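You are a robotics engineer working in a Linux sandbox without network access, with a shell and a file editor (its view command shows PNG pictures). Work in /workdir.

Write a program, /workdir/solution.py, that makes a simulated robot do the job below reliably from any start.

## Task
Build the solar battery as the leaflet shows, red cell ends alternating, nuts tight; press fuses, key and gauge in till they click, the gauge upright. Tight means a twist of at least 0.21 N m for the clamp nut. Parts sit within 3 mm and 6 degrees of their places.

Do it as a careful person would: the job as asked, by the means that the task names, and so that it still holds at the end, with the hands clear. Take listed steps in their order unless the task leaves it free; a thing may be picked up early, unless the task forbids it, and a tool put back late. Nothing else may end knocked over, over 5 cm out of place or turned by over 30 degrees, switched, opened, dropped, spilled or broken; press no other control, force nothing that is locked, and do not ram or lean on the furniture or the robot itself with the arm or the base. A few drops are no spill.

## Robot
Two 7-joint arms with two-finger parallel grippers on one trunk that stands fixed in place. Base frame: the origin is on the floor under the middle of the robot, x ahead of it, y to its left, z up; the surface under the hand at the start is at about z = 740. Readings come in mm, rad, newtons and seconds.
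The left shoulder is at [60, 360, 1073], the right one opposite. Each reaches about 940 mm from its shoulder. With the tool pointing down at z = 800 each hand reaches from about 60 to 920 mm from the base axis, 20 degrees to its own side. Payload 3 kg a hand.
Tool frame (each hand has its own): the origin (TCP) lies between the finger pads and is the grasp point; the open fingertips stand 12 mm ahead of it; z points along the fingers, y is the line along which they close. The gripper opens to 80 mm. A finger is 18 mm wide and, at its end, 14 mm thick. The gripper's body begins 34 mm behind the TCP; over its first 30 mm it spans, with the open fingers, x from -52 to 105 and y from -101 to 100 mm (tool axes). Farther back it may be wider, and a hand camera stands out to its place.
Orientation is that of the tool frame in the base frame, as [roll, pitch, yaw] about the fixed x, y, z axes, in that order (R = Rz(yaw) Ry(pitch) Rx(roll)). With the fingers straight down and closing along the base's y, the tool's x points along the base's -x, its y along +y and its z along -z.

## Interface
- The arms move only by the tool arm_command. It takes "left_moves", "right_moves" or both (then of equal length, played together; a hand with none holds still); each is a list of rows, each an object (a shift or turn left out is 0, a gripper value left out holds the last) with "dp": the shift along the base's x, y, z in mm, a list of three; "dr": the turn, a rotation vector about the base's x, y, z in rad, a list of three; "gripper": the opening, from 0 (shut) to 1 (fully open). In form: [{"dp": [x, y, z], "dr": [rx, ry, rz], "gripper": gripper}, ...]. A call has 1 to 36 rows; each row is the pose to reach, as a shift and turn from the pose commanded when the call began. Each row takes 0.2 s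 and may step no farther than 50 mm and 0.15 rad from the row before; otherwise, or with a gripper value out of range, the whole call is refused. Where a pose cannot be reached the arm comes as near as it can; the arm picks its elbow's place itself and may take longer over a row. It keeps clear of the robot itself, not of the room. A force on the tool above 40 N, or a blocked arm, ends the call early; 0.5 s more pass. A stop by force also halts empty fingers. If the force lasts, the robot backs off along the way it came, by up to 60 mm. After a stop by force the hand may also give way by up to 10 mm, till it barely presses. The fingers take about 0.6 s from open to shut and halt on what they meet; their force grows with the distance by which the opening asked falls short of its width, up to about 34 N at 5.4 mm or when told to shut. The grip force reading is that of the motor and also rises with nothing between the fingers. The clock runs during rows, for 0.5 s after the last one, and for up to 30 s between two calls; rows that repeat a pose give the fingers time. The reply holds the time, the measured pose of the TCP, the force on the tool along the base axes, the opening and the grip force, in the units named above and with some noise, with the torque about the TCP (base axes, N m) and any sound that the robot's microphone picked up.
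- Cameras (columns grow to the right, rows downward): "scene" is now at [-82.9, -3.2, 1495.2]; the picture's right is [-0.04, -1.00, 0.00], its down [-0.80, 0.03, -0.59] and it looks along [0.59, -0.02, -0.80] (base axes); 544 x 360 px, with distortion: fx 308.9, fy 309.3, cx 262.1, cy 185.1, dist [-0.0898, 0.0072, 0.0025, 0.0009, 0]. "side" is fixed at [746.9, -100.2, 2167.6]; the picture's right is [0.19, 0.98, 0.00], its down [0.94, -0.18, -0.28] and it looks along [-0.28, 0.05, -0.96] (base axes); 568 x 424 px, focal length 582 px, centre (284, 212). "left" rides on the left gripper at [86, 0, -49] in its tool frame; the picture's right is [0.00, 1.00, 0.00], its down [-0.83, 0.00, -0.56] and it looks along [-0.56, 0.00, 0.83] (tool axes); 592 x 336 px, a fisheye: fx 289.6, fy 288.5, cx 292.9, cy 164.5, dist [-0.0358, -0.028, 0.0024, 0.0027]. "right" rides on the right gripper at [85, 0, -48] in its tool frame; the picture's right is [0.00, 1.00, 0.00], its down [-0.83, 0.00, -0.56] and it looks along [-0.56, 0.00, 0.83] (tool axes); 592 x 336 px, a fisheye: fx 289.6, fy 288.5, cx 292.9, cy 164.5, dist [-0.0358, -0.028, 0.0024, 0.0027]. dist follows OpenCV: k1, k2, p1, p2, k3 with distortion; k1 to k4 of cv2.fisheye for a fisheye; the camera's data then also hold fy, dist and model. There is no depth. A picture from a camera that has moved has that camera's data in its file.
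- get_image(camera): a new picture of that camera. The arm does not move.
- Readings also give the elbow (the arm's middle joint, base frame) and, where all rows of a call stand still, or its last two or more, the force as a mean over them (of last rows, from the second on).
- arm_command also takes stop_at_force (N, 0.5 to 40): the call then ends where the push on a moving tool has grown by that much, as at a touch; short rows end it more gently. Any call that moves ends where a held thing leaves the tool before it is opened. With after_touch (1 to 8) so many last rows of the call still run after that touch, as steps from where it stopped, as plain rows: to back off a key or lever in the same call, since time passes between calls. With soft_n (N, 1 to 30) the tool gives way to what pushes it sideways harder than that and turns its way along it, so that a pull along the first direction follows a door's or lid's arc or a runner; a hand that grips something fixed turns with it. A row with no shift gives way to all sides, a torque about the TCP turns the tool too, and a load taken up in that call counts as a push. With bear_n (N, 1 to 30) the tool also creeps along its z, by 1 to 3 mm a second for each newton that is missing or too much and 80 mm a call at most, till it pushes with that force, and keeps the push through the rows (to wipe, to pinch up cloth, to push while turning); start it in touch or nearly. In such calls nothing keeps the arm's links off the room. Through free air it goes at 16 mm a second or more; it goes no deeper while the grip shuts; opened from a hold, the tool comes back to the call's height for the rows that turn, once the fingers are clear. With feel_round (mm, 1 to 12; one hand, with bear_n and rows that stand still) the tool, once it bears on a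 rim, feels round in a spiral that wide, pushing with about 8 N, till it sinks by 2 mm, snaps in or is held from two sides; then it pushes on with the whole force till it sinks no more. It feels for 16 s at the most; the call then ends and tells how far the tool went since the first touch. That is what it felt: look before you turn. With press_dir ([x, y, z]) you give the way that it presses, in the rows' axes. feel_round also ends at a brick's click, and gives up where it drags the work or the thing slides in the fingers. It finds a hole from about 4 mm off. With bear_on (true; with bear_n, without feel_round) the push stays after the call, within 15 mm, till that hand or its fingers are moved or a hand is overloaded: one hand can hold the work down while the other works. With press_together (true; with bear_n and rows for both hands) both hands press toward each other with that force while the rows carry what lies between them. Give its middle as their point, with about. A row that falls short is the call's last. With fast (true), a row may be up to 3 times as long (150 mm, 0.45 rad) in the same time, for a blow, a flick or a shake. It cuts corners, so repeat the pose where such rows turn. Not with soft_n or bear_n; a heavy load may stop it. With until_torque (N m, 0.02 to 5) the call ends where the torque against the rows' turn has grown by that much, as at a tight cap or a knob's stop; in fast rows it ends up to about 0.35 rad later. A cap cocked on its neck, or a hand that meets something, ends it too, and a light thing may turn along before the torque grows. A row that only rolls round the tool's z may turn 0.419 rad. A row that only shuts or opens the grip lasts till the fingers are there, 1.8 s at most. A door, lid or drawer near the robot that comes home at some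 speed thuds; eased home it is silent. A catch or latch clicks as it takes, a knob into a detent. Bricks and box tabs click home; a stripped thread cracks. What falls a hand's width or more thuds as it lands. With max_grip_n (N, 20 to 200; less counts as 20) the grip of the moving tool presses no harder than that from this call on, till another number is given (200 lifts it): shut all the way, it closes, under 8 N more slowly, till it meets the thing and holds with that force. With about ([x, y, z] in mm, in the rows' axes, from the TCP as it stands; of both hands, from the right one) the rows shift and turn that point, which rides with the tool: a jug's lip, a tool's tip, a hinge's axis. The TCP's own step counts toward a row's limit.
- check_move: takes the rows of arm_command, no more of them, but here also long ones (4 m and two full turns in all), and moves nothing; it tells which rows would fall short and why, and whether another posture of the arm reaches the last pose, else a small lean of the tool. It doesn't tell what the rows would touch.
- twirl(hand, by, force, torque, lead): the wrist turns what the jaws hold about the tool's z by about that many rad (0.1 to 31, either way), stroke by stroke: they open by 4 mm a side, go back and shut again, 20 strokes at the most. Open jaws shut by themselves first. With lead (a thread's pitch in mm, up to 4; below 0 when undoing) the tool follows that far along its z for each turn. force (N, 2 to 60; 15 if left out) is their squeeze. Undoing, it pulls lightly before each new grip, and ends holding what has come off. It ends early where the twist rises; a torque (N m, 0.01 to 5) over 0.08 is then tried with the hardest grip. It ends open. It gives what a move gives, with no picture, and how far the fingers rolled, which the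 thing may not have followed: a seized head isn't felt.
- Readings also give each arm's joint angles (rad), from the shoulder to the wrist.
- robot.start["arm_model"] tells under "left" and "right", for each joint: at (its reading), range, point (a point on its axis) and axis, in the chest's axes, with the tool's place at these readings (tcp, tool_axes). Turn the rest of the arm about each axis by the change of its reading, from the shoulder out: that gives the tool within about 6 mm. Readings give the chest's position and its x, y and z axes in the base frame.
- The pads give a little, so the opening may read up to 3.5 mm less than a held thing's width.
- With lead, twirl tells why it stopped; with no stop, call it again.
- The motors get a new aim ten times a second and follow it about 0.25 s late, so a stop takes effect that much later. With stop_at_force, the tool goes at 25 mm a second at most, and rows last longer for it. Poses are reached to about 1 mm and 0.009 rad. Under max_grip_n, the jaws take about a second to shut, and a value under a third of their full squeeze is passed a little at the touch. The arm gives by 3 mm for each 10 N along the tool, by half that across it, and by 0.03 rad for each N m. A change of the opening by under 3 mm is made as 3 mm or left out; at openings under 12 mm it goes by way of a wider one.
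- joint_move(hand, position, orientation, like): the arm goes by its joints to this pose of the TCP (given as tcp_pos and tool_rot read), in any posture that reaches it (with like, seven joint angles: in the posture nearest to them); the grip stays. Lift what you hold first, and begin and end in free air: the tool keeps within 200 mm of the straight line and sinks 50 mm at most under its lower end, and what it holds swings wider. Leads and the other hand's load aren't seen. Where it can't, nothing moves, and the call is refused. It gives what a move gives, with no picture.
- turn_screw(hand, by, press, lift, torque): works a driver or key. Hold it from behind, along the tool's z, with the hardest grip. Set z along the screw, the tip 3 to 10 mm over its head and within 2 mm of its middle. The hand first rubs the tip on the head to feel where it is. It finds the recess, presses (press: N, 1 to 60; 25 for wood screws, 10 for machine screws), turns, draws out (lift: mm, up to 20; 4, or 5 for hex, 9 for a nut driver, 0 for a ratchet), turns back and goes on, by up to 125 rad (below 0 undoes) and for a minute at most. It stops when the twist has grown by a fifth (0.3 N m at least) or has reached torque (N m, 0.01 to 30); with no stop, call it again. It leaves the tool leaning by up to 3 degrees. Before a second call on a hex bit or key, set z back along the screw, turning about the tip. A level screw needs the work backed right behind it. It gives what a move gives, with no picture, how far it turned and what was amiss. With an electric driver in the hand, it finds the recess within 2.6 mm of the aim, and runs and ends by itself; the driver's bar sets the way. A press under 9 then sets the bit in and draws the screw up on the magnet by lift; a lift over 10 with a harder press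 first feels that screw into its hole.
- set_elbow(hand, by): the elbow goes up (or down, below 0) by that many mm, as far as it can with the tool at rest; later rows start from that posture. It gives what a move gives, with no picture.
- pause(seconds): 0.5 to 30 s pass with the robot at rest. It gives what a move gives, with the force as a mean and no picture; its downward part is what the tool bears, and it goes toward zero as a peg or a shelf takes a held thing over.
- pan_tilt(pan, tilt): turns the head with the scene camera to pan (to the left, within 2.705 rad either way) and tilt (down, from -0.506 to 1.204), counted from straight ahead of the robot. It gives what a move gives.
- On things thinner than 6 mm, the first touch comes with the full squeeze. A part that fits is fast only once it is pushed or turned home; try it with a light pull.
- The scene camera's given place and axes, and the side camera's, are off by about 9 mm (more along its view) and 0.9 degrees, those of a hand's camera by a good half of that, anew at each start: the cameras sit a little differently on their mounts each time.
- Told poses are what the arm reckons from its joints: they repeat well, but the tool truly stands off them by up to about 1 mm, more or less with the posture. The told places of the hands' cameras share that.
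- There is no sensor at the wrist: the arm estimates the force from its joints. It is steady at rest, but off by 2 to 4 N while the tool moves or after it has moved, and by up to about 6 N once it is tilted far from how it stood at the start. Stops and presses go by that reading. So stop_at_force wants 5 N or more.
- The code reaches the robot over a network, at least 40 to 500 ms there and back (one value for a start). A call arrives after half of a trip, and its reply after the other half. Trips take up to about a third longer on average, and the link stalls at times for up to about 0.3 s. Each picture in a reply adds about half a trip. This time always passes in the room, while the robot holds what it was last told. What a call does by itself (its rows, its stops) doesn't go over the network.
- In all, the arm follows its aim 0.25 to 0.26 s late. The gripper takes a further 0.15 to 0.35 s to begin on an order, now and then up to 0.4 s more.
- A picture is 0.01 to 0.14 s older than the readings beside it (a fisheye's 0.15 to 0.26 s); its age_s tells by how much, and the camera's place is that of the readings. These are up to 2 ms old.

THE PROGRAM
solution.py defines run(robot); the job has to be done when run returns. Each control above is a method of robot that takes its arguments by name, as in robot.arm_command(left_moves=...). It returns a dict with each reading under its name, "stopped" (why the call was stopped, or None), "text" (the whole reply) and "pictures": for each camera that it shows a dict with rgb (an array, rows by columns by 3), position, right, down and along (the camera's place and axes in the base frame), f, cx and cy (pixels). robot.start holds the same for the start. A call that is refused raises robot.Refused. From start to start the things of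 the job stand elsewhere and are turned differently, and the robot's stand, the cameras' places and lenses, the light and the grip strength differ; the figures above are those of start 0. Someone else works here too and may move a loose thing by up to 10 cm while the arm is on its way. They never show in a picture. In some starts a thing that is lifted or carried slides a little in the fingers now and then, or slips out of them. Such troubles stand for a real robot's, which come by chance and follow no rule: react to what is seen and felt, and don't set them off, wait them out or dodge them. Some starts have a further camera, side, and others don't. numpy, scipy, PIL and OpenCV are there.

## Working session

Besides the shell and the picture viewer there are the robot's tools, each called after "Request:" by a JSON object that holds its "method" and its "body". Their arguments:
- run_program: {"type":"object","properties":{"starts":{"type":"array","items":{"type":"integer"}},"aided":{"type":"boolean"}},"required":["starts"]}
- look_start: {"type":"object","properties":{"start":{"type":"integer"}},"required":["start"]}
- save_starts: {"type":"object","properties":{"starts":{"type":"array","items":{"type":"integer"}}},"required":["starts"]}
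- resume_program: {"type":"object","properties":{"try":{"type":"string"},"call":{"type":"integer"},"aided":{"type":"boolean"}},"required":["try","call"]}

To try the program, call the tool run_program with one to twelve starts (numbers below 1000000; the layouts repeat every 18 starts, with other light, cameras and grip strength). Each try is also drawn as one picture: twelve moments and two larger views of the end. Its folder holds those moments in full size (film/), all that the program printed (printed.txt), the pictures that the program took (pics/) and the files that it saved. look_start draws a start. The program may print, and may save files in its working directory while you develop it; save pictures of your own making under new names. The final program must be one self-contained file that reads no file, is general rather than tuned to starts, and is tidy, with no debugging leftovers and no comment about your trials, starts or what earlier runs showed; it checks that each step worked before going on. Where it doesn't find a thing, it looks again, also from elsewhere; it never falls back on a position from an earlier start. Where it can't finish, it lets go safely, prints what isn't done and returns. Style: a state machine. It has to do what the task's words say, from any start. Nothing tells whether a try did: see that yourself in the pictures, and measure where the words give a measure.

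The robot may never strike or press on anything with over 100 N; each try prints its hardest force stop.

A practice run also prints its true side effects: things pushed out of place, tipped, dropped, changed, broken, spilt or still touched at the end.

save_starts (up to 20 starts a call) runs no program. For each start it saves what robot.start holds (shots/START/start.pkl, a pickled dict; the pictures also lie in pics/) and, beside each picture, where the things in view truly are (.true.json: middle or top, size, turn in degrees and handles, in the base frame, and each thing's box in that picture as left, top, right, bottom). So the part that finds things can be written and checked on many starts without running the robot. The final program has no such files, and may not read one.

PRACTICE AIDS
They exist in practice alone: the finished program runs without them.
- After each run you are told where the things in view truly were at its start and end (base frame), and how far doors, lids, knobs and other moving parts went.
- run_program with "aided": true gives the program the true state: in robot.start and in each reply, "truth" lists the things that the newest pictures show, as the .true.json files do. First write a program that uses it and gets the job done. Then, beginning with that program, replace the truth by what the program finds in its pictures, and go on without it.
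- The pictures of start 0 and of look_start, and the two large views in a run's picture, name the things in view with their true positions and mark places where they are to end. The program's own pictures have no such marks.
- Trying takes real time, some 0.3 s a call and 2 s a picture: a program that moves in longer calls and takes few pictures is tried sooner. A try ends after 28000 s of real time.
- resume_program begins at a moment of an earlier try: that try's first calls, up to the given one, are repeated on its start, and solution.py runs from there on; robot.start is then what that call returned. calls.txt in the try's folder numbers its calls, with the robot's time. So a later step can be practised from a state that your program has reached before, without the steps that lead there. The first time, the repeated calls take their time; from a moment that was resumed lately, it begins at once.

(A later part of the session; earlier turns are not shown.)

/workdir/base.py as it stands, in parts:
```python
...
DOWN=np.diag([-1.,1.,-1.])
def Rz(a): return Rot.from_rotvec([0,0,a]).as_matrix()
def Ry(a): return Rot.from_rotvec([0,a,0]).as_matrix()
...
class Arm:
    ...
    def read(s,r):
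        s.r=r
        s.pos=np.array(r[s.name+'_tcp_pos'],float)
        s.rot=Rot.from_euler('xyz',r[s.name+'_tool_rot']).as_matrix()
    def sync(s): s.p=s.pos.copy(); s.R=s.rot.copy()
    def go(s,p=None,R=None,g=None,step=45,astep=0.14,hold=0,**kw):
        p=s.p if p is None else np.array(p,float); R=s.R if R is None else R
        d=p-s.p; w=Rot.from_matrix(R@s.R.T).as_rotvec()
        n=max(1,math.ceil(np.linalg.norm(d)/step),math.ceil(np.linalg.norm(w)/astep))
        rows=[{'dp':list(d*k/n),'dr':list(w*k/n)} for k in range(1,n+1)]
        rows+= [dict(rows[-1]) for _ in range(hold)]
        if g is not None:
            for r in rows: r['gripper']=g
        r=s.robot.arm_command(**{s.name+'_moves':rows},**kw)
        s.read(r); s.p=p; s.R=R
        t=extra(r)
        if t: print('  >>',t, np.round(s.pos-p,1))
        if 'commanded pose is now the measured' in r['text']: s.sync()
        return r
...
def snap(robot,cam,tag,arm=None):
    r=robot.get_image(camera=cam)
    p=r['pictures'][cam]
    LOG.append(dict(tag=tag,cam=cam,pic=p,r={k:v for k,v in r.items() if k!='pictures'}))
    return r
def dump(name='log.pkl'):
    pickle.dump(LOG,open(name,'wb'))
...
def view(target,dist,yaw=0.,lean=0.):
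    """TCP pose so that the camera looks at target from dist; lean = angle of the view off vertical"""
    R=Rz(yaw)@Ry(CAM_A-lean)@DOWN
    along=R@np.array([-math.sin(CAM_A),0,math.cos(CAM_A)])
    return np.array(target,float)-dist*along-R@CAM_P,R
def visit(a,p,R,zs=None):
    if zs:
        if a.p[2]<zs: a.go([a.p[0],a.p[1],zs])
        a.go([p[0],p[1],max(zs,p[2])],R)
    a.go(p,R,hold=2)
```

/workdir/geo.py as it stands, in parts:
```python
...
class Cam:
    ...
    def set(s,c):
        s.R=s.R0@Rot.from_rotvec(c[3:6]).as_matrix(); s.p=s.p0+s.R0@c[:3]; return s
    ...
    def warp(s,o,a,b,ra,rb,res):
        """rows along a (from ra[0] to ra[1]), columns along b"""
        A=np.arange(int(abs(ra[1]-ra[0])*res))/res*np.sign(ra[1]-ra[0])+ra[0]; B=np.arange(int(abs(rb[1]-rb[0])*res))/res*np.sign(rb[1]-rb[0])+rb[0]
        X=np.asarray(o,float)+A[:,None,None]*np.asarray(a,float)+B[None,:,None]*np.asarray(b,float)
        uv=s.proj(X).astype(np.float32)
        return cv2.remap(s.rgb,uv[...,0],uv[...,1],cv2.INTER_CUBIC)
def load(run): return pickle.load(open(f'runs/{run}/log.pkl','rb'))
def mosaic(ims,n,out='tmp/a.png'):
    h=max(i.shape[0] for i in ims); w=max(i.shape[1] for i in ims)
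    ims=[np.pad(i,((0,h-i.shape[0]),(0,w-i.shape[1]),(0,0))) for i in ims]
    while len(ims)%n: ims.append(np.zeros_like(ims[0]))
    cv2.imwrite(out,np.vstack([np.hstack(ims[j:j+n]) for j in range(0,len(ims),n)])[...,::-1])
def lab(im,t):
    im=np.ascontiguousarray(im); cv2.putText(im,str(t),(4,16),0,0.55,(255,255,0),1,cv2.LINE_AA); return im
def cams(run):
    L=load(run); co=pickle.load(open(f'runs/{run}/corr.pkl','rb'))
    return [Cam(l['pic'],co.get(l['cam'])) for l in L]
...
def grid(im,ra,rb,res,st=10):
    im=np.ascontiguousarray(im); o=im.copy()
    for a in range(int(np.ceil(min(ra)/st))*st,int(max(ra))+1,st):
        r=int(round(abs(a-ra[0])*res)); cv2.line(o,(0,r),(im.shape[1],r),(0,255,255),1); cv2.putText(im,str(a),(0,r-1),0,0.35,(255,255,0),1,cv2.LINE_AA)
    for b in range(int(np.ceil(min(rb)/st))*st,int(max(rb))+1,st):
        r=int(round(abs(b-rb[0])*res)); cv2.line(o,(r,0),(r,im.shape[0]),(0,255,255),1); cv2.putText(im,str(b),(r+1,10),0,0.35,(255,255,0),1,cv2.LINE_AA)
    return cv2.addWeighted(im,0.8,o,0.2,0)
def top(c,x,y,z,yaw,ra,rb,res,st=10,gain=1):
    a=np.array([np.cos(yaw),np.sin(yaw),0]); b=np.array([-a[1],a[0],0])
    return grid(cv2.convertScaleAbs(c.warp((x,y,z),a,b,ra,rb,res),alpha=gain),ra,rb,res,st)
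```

View /workdir/tmp/a.png

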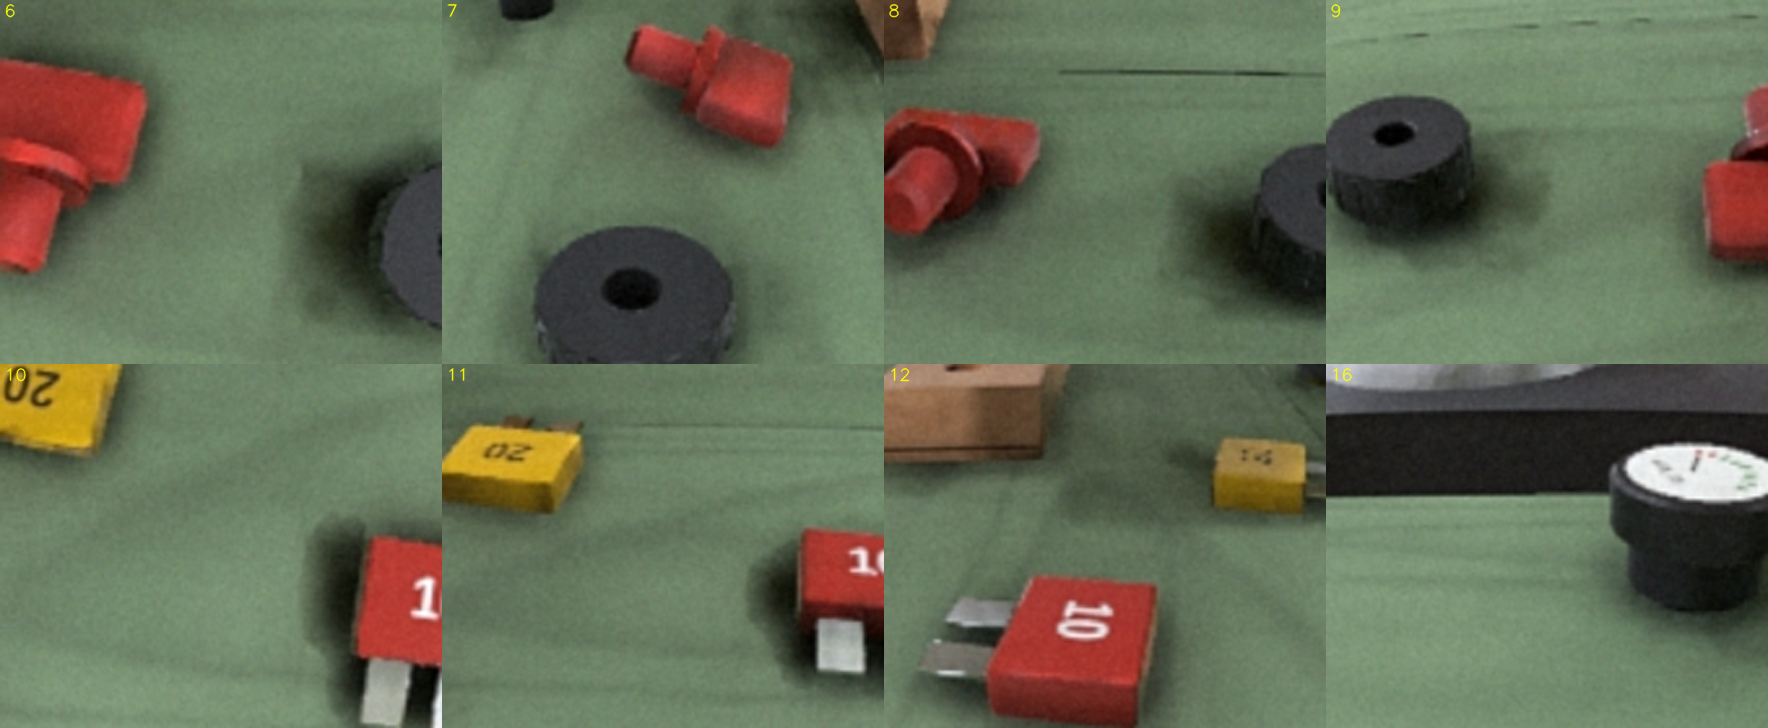

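View /workdir/tmp/b.png

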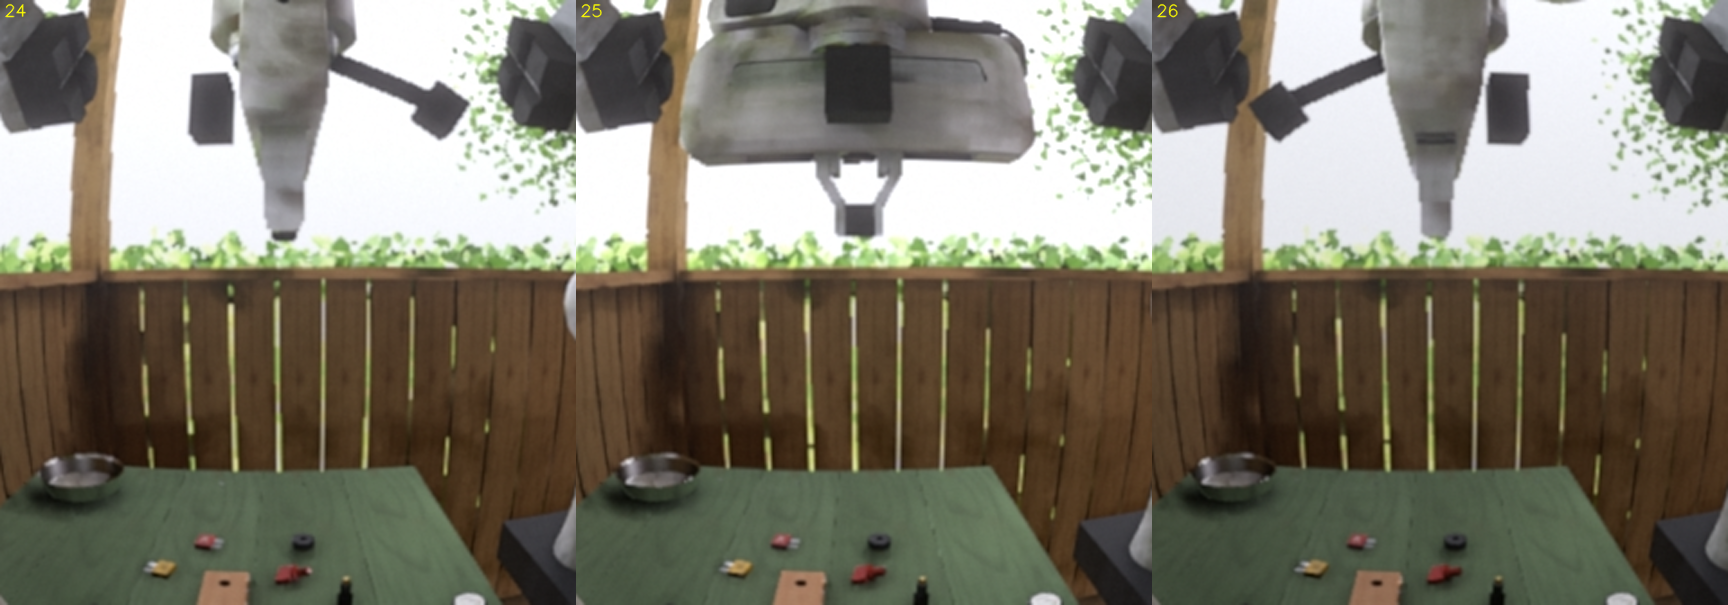

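```bash
cd /workdir; python3 - <<'E'
from geo import *
C=cams('004_start0')
o=(480,-150,1050)
ra=(150,-20); rb=(115,-115)
ims=[grid(C[i].warp(o,(0,0,1),(1,0,0),ra,rb,3.6),ra,rb,3.6) for i in (24,25)]
mosaic(ims,2,'tmp/b.png')
C3=cams('003_start0')
ims=[top(C[6],475,-395,750,0,(35,-35),(35,-35),8,5,1.3),top(C[10],583,-472,749,np.radians(-8),(35,-35),(35,-35),8,5,1.3),top(C3[15],300,-305,766,0,(35,-35),(35,-35),8,5,1.0),
 top(C[6],458,-466,757,0,(35,-35),(35,-35),8,5,2.3),top(C3[29],402,362,845,np.radians(49),(35,-35),(35,-35),8,5,1.5),top(C3[10],283,52,743,np.radians(6),(35,-35),(35,-35),8,5,1.)]
mosaic(ims,3,'tmp/a.png')
E
```

```text
(no output)
```

View /workdir/tmp/b.png

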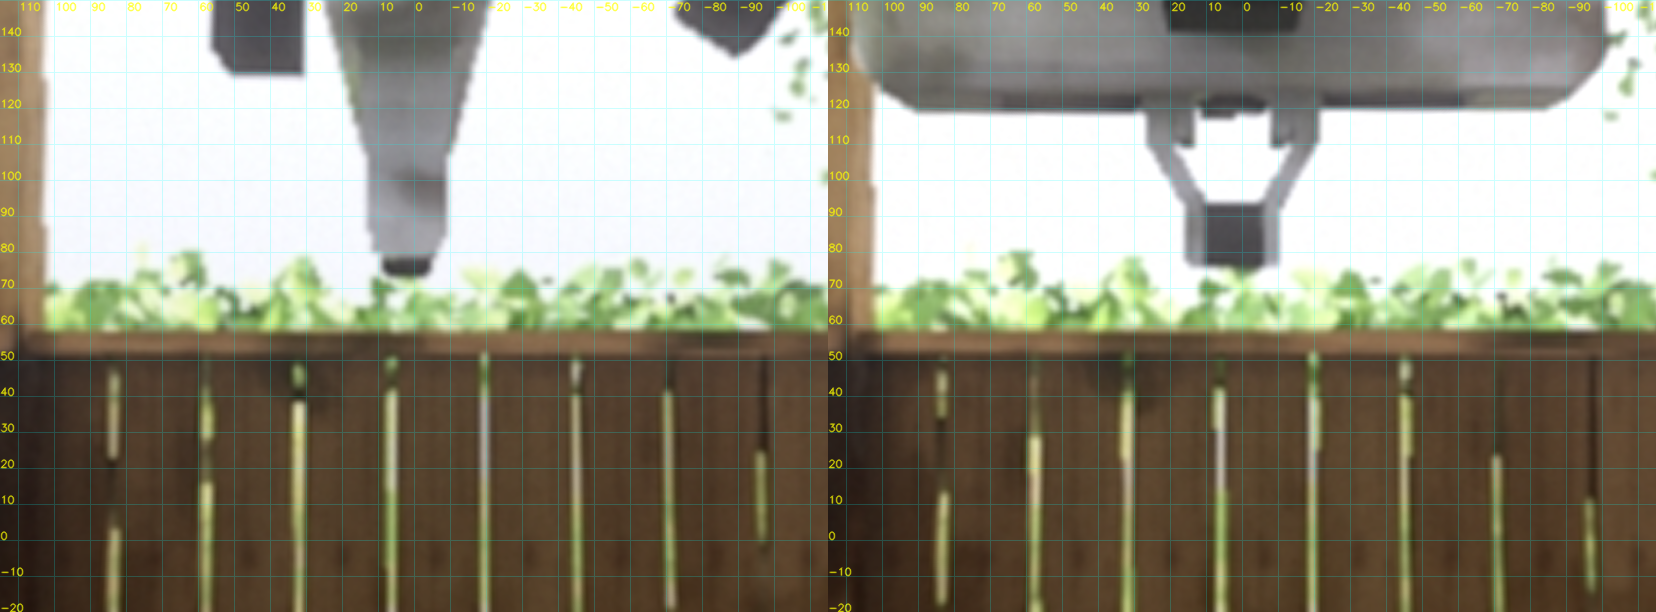

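View /workdir/tmp/a.png

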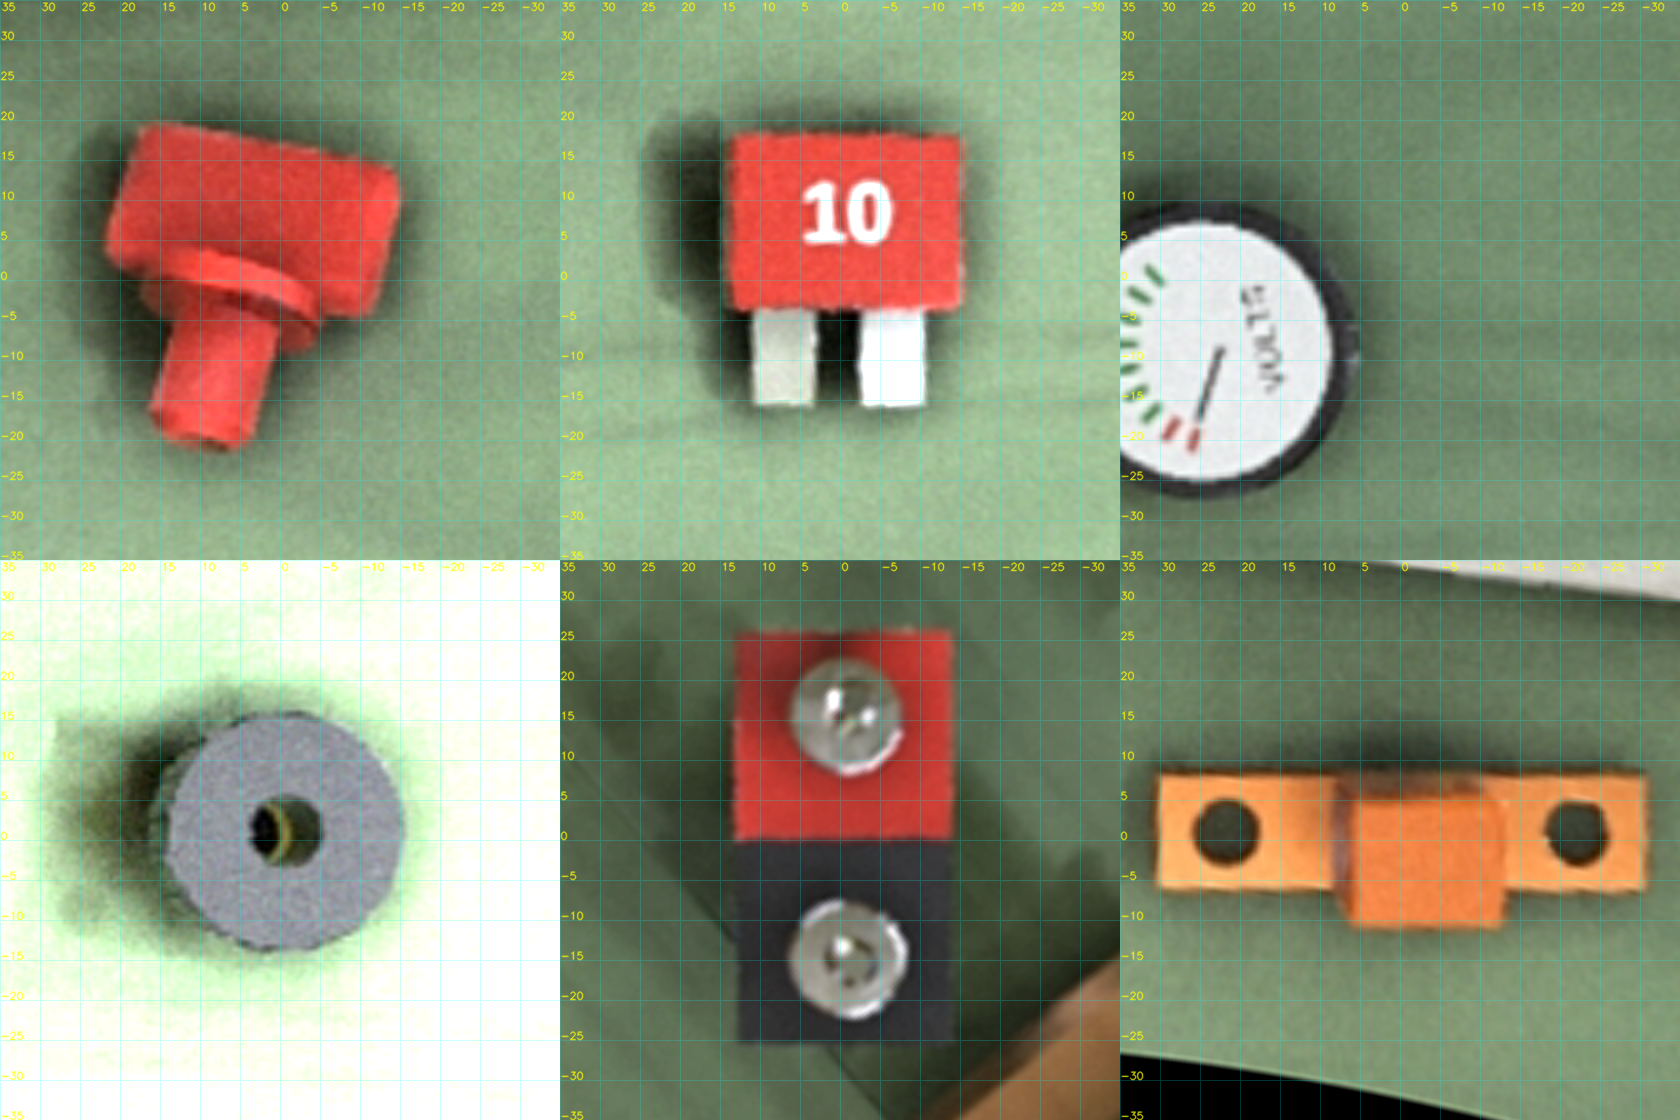

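```bash
cd /workdir
python3 - <<'E'
import json,glob
for i in range(18):
    T={}
    for f in glob.glob(f'shots/{i}/pics/*.true.json'):
        for t in json.load(open(f))['things']: T[(t['name'],tuple(t['centre']))]=t
    odd=[(t['name'],t['centre'],t['tilt'],t['foot_top_z']) for t in T.values() if (t['tilt'] not in (0,90)) or t['foot_top_z'][0] not in (740,745) or (t['tilt']==90 and 'fuse' not in t['name'])]
    names=sorted(set(n for n,_ in T))
    P=[t['centre'] for t in T.values()]
    print(i,len(T),[n for n in names if n not in ('battery cell','insulating plate','copper link','red terminal','black terminal','pressure plate','clamp nut','red fuse')],odd,'x',min(p[0] for p in P),max(p[0] for p in P),'y',min(p[1] for p in P),max(p[1] for p in P))
E
python3 - <<'E'
from geo import *
ims=[]
for i,(x,y) in [(2,(430,-240)),(2,(320,-110)),(11,(480,-130)),(8,(430,-130)),(14,(330,60)),(4,(600,100))]:
    s=pickle.load(open(f'shots/{i}/start.pkl','rb'))['pictures']
    for c in ('side','scene'):
        ims.append(lab(Cam(s[c]).warp((x,y,750),(1,0,0),(0,1,0),(70,-70),(70,-70),2),f'{i} {c}'))
mosaic(ims,6)
E
```

```text
0 16 [] [] x 283.0 684.0 y -472.0 362.0
1 16 [] [] x 389.0 801.0 y -493.0 462.0
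2 16 [] [('red fuse', [327.0, -126.0, 751.0], 113, [740.0, 762.0])] x 322.0 735.0 y -448.0 351.0
3 16 [] [] x 346.0 764.0 y -402.0 582.0
4 16 [] [] x 365.0 756.0 y -321.0 654.0
5 16 [] [] x 333.0 723.0 y -324.0 554.0
6 16 [] [] x 354.0 792.0 y -432.0 389.0
7 16 [] [] x 285.0 672.0 y -408.0 492.0
8 16 [] [] x 326.0 759.0 y -359.0 536.0
9 16 [] [] x 289.0 716.0 y -490.0 361.0
10 16 [] [] x 386.0 839.0 y -302.0 549.0
11 16 [] [] x 269.0 627.0 y -292.0 627.0
12 16 [] [] x 376.0 755.0 y -508.0 369.0
13 16 [] [] x 267.0 759.0 y -400.0 405.0
14 16 [] [] x 367.0 751.0 y -327.0 467.0
15 16 [] [] x 279.0 677.0 y -479.0 424.0
16 16 [] [] x 463.0 856.0 y -416.0 461.0
17 16 [] [] x 281.0 655.0 y -448.0 475.0
```

View /workdir/tmp/a.png

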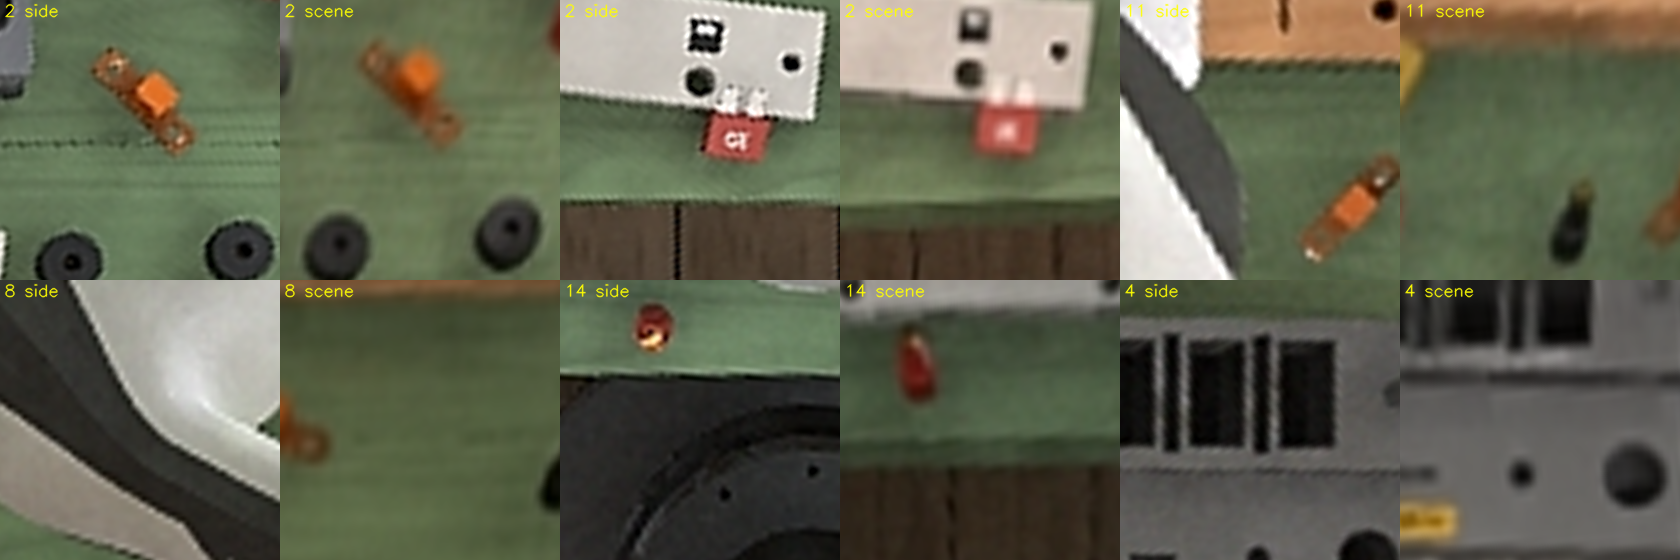

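```bash
cd /workdir; python3 - <<'E'
s=open('base.py').read()
s=s.replace("if 'commanded pose is now the measured' in r['text']: s.sync()","if 'commanded pose is now the measured' in r['text'] or 'out of reach' in r['text']: s.sync()")
open('base.py','w').write(s)
E
cat > ex1.py <<'E'
def run(robot):
    R=Arm(robot,'right'); L=Arm(robot,'left')
    k=0
    o=np.array([746.5,18.3,837.3]); n=np.array([-0.86016,-0.11749,0.4963]); yw=math.atan2(.11749,.86016)
    a=np.array([-math.sin(yw),math.cos(yw),0]); b=np.cross(a,n); b*=np.sign(b[2])
    for u,v in [(130,0),(45,0),(-45,0),(-130,0),(-45,85),(-120,-70),(10,-70)]:
        p,Q=view(o+a*u+b*v,116,yw,math.acos(.4963))
        R.go([min(p[0]-30,R.p[0]+200),p[1],max(930,p[2])],Q); R.go([p[0]-8,p[1],max(930,p[2])]); R.go(p,hold=2); snap(robot,'right',f'leaf{k}'); k+=1
        R.go([p[0]-20,p[1],max(930,p[2])])
    for t,d,yaw,lean in [((430,-295,760),130,3.14,1.15),((462,-184,750),130,1.57,1.15),((521,-110,875),130,1.57,1.15),((521,-110,875),140,0,1.15),((342,-110,746),140,1.57,1.15),((342,-50,746),140,3.14,1.15),((684,-277,748),125,0,1.1),((475,-392,750),125,1.4,1.15),((475,-392,750),125,-1.6,1.15)]:
        p,Q=view(t,d,yaw,lean)
        R.go([R.p[0],R.p[1],930]); R.go([450,-250,930],Rz(1.2)@DOWN)
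        visit(R,p,Q,930); snap(robot,'right',f'near{k}'); print(k,R.pos,np.round(p)); k+=1
    R.go([R.p[0],R.p[1],1000]); R.go([450,-250,1000],DOWN)
    # handover: giver points along +y, camera below
    H=np.array([400,0,1000.])
    Q=Rz(math.pi/2)@Ry(-math.pi/2-0.2)@DOWN
    print(np.round(Q,2))
    R.go([400,-150,1000],Rz(math.pi/2)@DOWN); r=R.go(H,Q,g=0.36,hold=2); print(r['right_joint angles'],r['right_elbow'])
    L.go(H+[0,0,110],DOWN,g=0.3,hold=2); snap(robot,'left','h0'); snap(robot,'right','h0r')
    for dz in (60,40,30,22,16,10,5):
        r=L.go(H+[0,0,dz],hold=2,stop_at_force=8); print(dz,L.pos,r['left_contact_force'],r['left_joint angles'])
        if r['stopped']: break
    snap(robot,'left','h1'); snap(robot,'right','h1r'); snap(robot,'scene','h1s')
    L.go(H+[0,0,110])
    dump()
E
cat base.py ex1.py > solution.py
```

```text
(no output)
```

Request:
{"method": "run_program", "body": {"starts": [0]}}

```text
start 0: the program ran to its end; ended at 137 s after 98 calls; force stops 0; side effects: none; picture: runs/005_start0/film.png
truly, at the start (base frame, mm): battery cell middle [319.0, 203.0, 798.0], turned -23.0 degrees; battery cell middle [402.0, 362.0, 798.0], turned 139.0 degrees; battery cell middle [584.0, 258.0, 798.0], turned 74.0 degrees; battery cell middle [509.0, 181.0, 798.0], turned -58.0 degrees; insulating plate middle [417.0, 275.0, 782.0], turned -92.0 degrees; copper link middle [606.0, -7.0, 749.0], turned -133.0 degrees; insulating plate middle [415.0, 230.0, 782.0], turned -92.0 degrees; copper link middle [283.0, 52.0, 749.0], turned 96.0 degrees; insulating plate middle [413.0, 185.0, 782.0], turned -92.0 degrees; copper link middle [462.0, -184.0, 749.0], turned -8.0 degrees; red terminal middle [440.0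, -258.0, 761.0], turned -73.0 degrees; black terminal middle [418.0, -328.0, 761.0], turned -132.0 degrees; pressure plate middle [342.0, 13.0, 746.0], turned -91.0 degrees; clamp nut middle [458.0, -466.0, 748.0], turned 126.0 degrees; clamp nut middle [684.0, -277.0, 748.0], turned -178.0 degrees; red fuse middle [583.0, -472.0, 744.0], turned 82.0 degrees
truly, at the end (base frame, mm): battery cell middle [319.0, 203.0, 798.0], turned -23.0 degrees; battery cell middle [402.0, 362.0, 798.0], turned 139.0 degrees; battery cell middle [584.0, 258.0, 798.0], turned 74.0 degrees; battery cell middle [509.0, 181.0, 798.0], turned -58.0 degrees; insulating plate middle [417.0, 275.0, 782.0], turned -92.0 degrees; copper link middle [606.0, -7.0, 749.0], turned -133.0 degrees; insulating plate middle [415.0, 230.0, 782.0], turned -92.0 degrees; copper link middle [283.0, 52.0, 749.0], turned 96.0 degrees; insulating plate middle [413.0, 185.0, 782.0], turned -92.0 degrees; copper link middle [462.0, -184.0, 749.0], turned -8.0 degrees; red terminal middle [440.0, -258.0, 761.0], turned -73.0 degrees; black terminal middle [418.0, -328.0, 761.0], turned -132.0 degrees; pressure plate middle [342.0, 13.0, 746.0], turned -91.0 degrees; clamp nut middle [458.0, -466.0, 748.0], turned 126.0 degrees; clamp nut middle [684.0, -277.0, 748.0], turned -178.0 degrees; red fuse middle [583.0, -472.0, 744.0], turned 82.0 degrees
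7 [ 450.5 -295.2  816.9] [ 450. -295.  817.]
8 [ 462.2 -204.5  807.2] [ 462. -204.  807.]
9 [ 521.2 -130.6  932.3] [ 521. -130.  932.]
10 [ 491.4 -110.3  936.4] [ 491. -110.  936.]
11 [ 342.  -139.9  806.6] [ 342. -140.  807.]
12 [371.7 -50.5 806.9] [372. -50. 807.]
13 [ 670.6 -277.1  803. ] [ 671. -277.  803.]
14 [ 471.9 -408.   804.8] [ 472. -408.  805.]
15 [ 475.2 -376.   804.9] [ 475. -376.  805.]
[[ 0.   -1.    0.  ]
 [ 0.2   0.    0.98]
 [-0.98  0.    0.2 ]]
[0.469, 0.155, -0.047, 2.63, 2.039, 1.62, -2.817] [178.1, -304.2, 1372.0]
60 [ 3.9960e+02 -2.0000e-01  1.0599e+03] [0.5, 0.2, 2.2] [0.278, -0.164, 0.52, 2.264, 0.094, 1.023, 0.742]
40 [ 3.9990e+02 -5.0000e-01  1.0404e+03] [-0.3, -0.5, 1.4] [0.278, -0.14, 0.525, 2.292, 0.084, 0.972, 0.75]
30 [ 3.9980e+02 -4.0000e-01  1.0303e+03] [0.0, -0.4, 1.6] [0.278, -0.126, 0.529, 2.306, 0.077, 0.944, 0.756]
22 [ 3.995e+02 -4.000e-01  1.022e+03] [0.0, -0.6, 2.5] [0.278, -0.113, 0.531, 2.318, 0.07, 0.922, 0.761]
16 [ 3.996e+02 -3.000e-01  1.016e+03] [0.4, -0.8, 1.8] [0.278, -0.103, 0.532, 2.325, 0.065, 0.906, 0.766]
10 [ 3.995e+02 -5.000e-01  1.010e+03] [0.2, -0.2, 1.7] [0.278, -0.093, 0.534, 2.332, 0.059, 0.89, 0.77]
5 [ 4.0000e+02 -9.0000e-01  1.0066e+03] [-0.1, -0.6, 5.4] [0.278, -0.089, 0.534, 2.339, 0.059, 0.873, 0.768]
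```

```bash
cd /workdir; cp runs/004_start0/corr.pkl runs/005_start0/; python3 - <<'E'
from geo import *
import math
C=cams('005_start0')
o=np.array([746.5,18.3,837.3]); n=np.array([-0.86016,-0.11749,0.4963]); yw=math.atan2(.11749,.86016)
a=np.array([-math.sin(yw),math.cos(yw),0]); b=np.cross(a,n); b*=np.sign(b[2])
ims=[]
for c,(u,v) in zip(C,[(130,0),(45,0),(-45,0),(-130,0),(-45,85),(-120,-70)]):
    ims.append(c.warp(o+a*u+b*v,b,a,(40,-45),(50,-50),5.6))
mosaic(ims,3)
def f(i,s=1.5,b=None):
    im=C[i].rgb[::-1,::-1]
    if b: im=im[b[1]:b[3],b[0]:b[2]]
    return lab(cv2.resize(im,None,fx=s,fy=s,interpolation=cv2.INTER_CUBIC),i)
mosaic([f(i,1.9,(175,95,405,265)) for i in (7,8,9,11,12,13,14,15)],4,'tmp/b.png')
E
```

```text
(no output)
```

View /workdir/tmp/a.png

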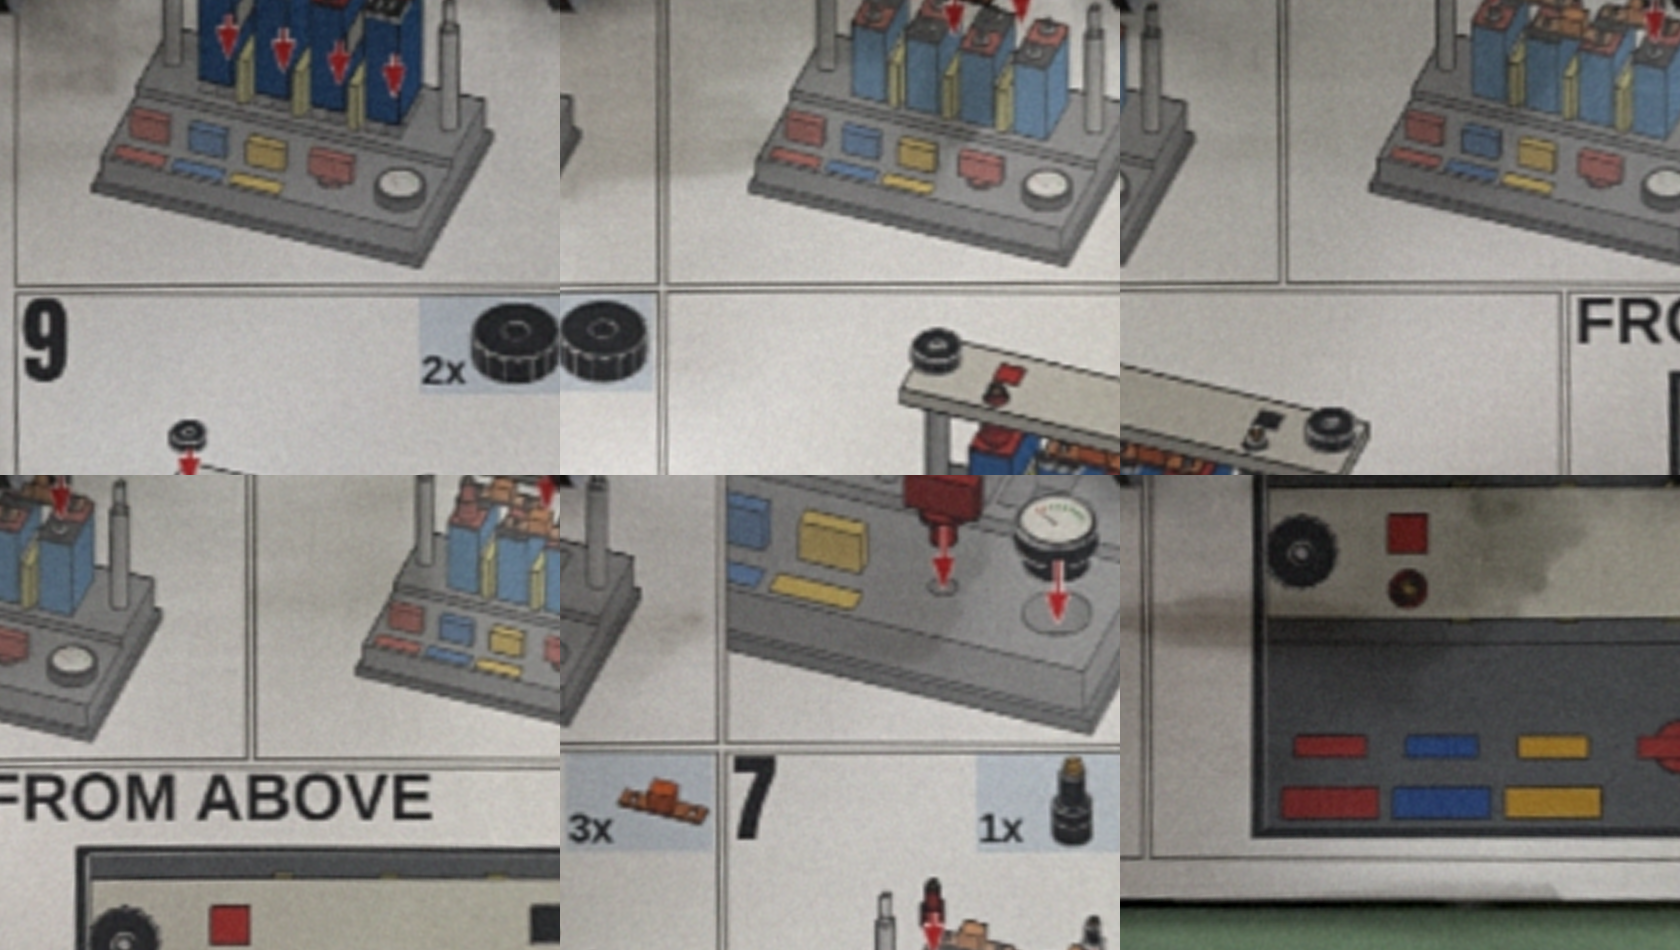

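View /workdir/tmp/b.png

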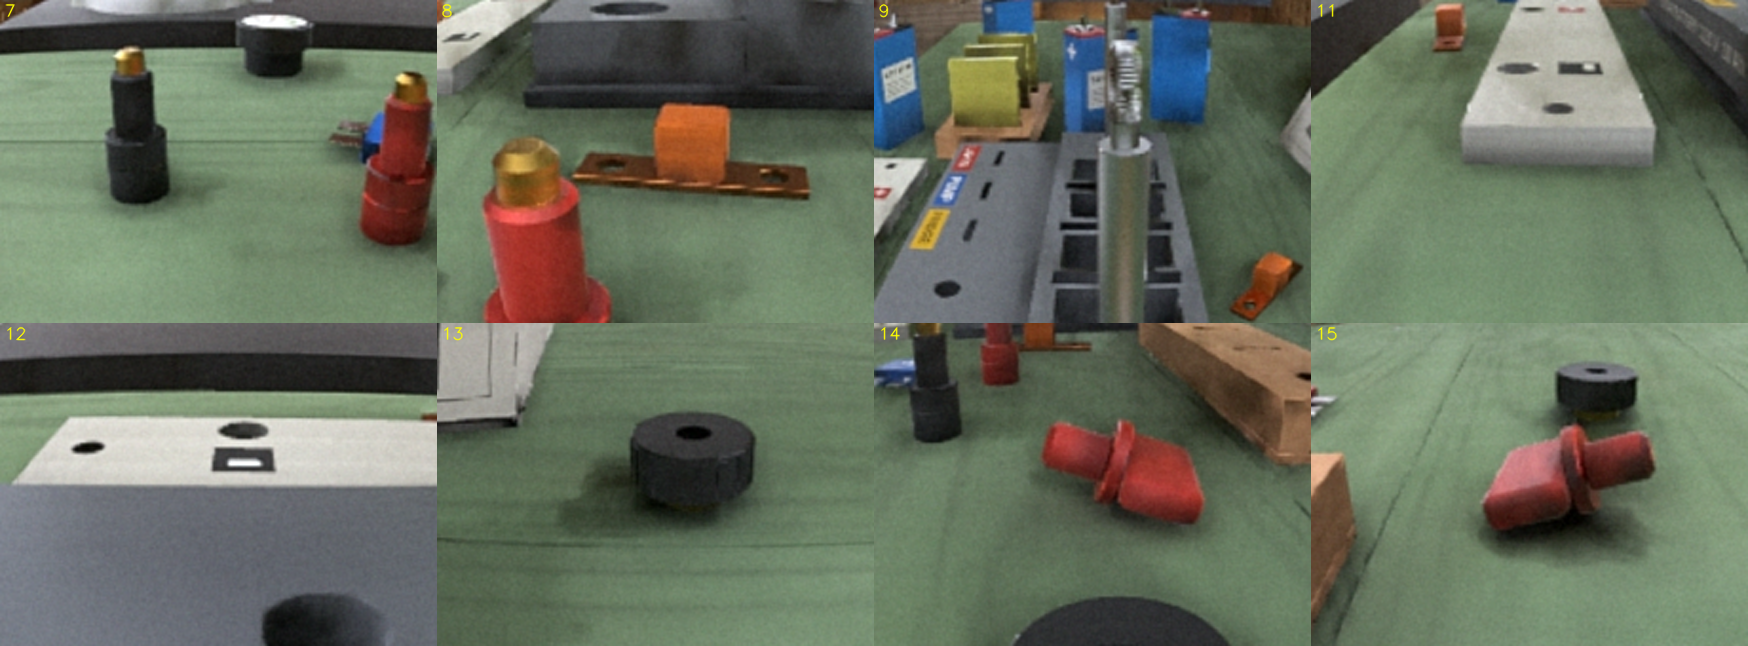

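```bash
cd /workdir; python3 - <<'E'
from geo import *
import math
C=cams('005_start0')
o=np.array([746.5,18.3,837.3]); n=np.array([-0.86016,-0.11749,0.4963]); yw=math.atan2(.11749,.86016)
a=np.array([-math.sin(yw),math.cos(yw),0]); b=np.cross(a,n); b*=np.sign(b[2])
ims=[]
for i,(u,v) in [(0,(130,25)),(1,(42,30)),(2,(-48,30)),(5,(-165,-62))]:
    ims.append(cv2.convertScaleAbs(C[i].warp(o+a*u+b*v,b,a,(25,-25),(30,-30),7),alpha=1.3))
mosaic(ims,4)
def side(c,x,y,yaw,rz,rb,res,gain=1.3):
    return grid(cv2.convertScaleAbs(c.warp((x,y,740),(0,0,1),(np.cos(yaw),np.sin(yaw),0),rz,rb,res),alpha=gain),rz,rb,res,5)
C4=cams('004_start0')
mosaic([side(C[7],418,-328,1.57,(50,-5),(-20,20),7,1.8),side(C[8],462,-184,-0.14,(50,-5),(-35,35),7),side(C[9],521,-110,0,(170,115),(-15,15),7),side(C[13],684,-277,1.57,(45,-10),(20,-20),7,2),side(C4[16],291,-281,1.57,(45,-10),(-30,30),7,1.8)],5,'tmp/b.png')
im=cv2.imread('tmp/b.png'); keep=im.max((0,2))>0; cv2.imwrite('tmp/b.png',im[:,keep])
E
```

```text
(no output)
```

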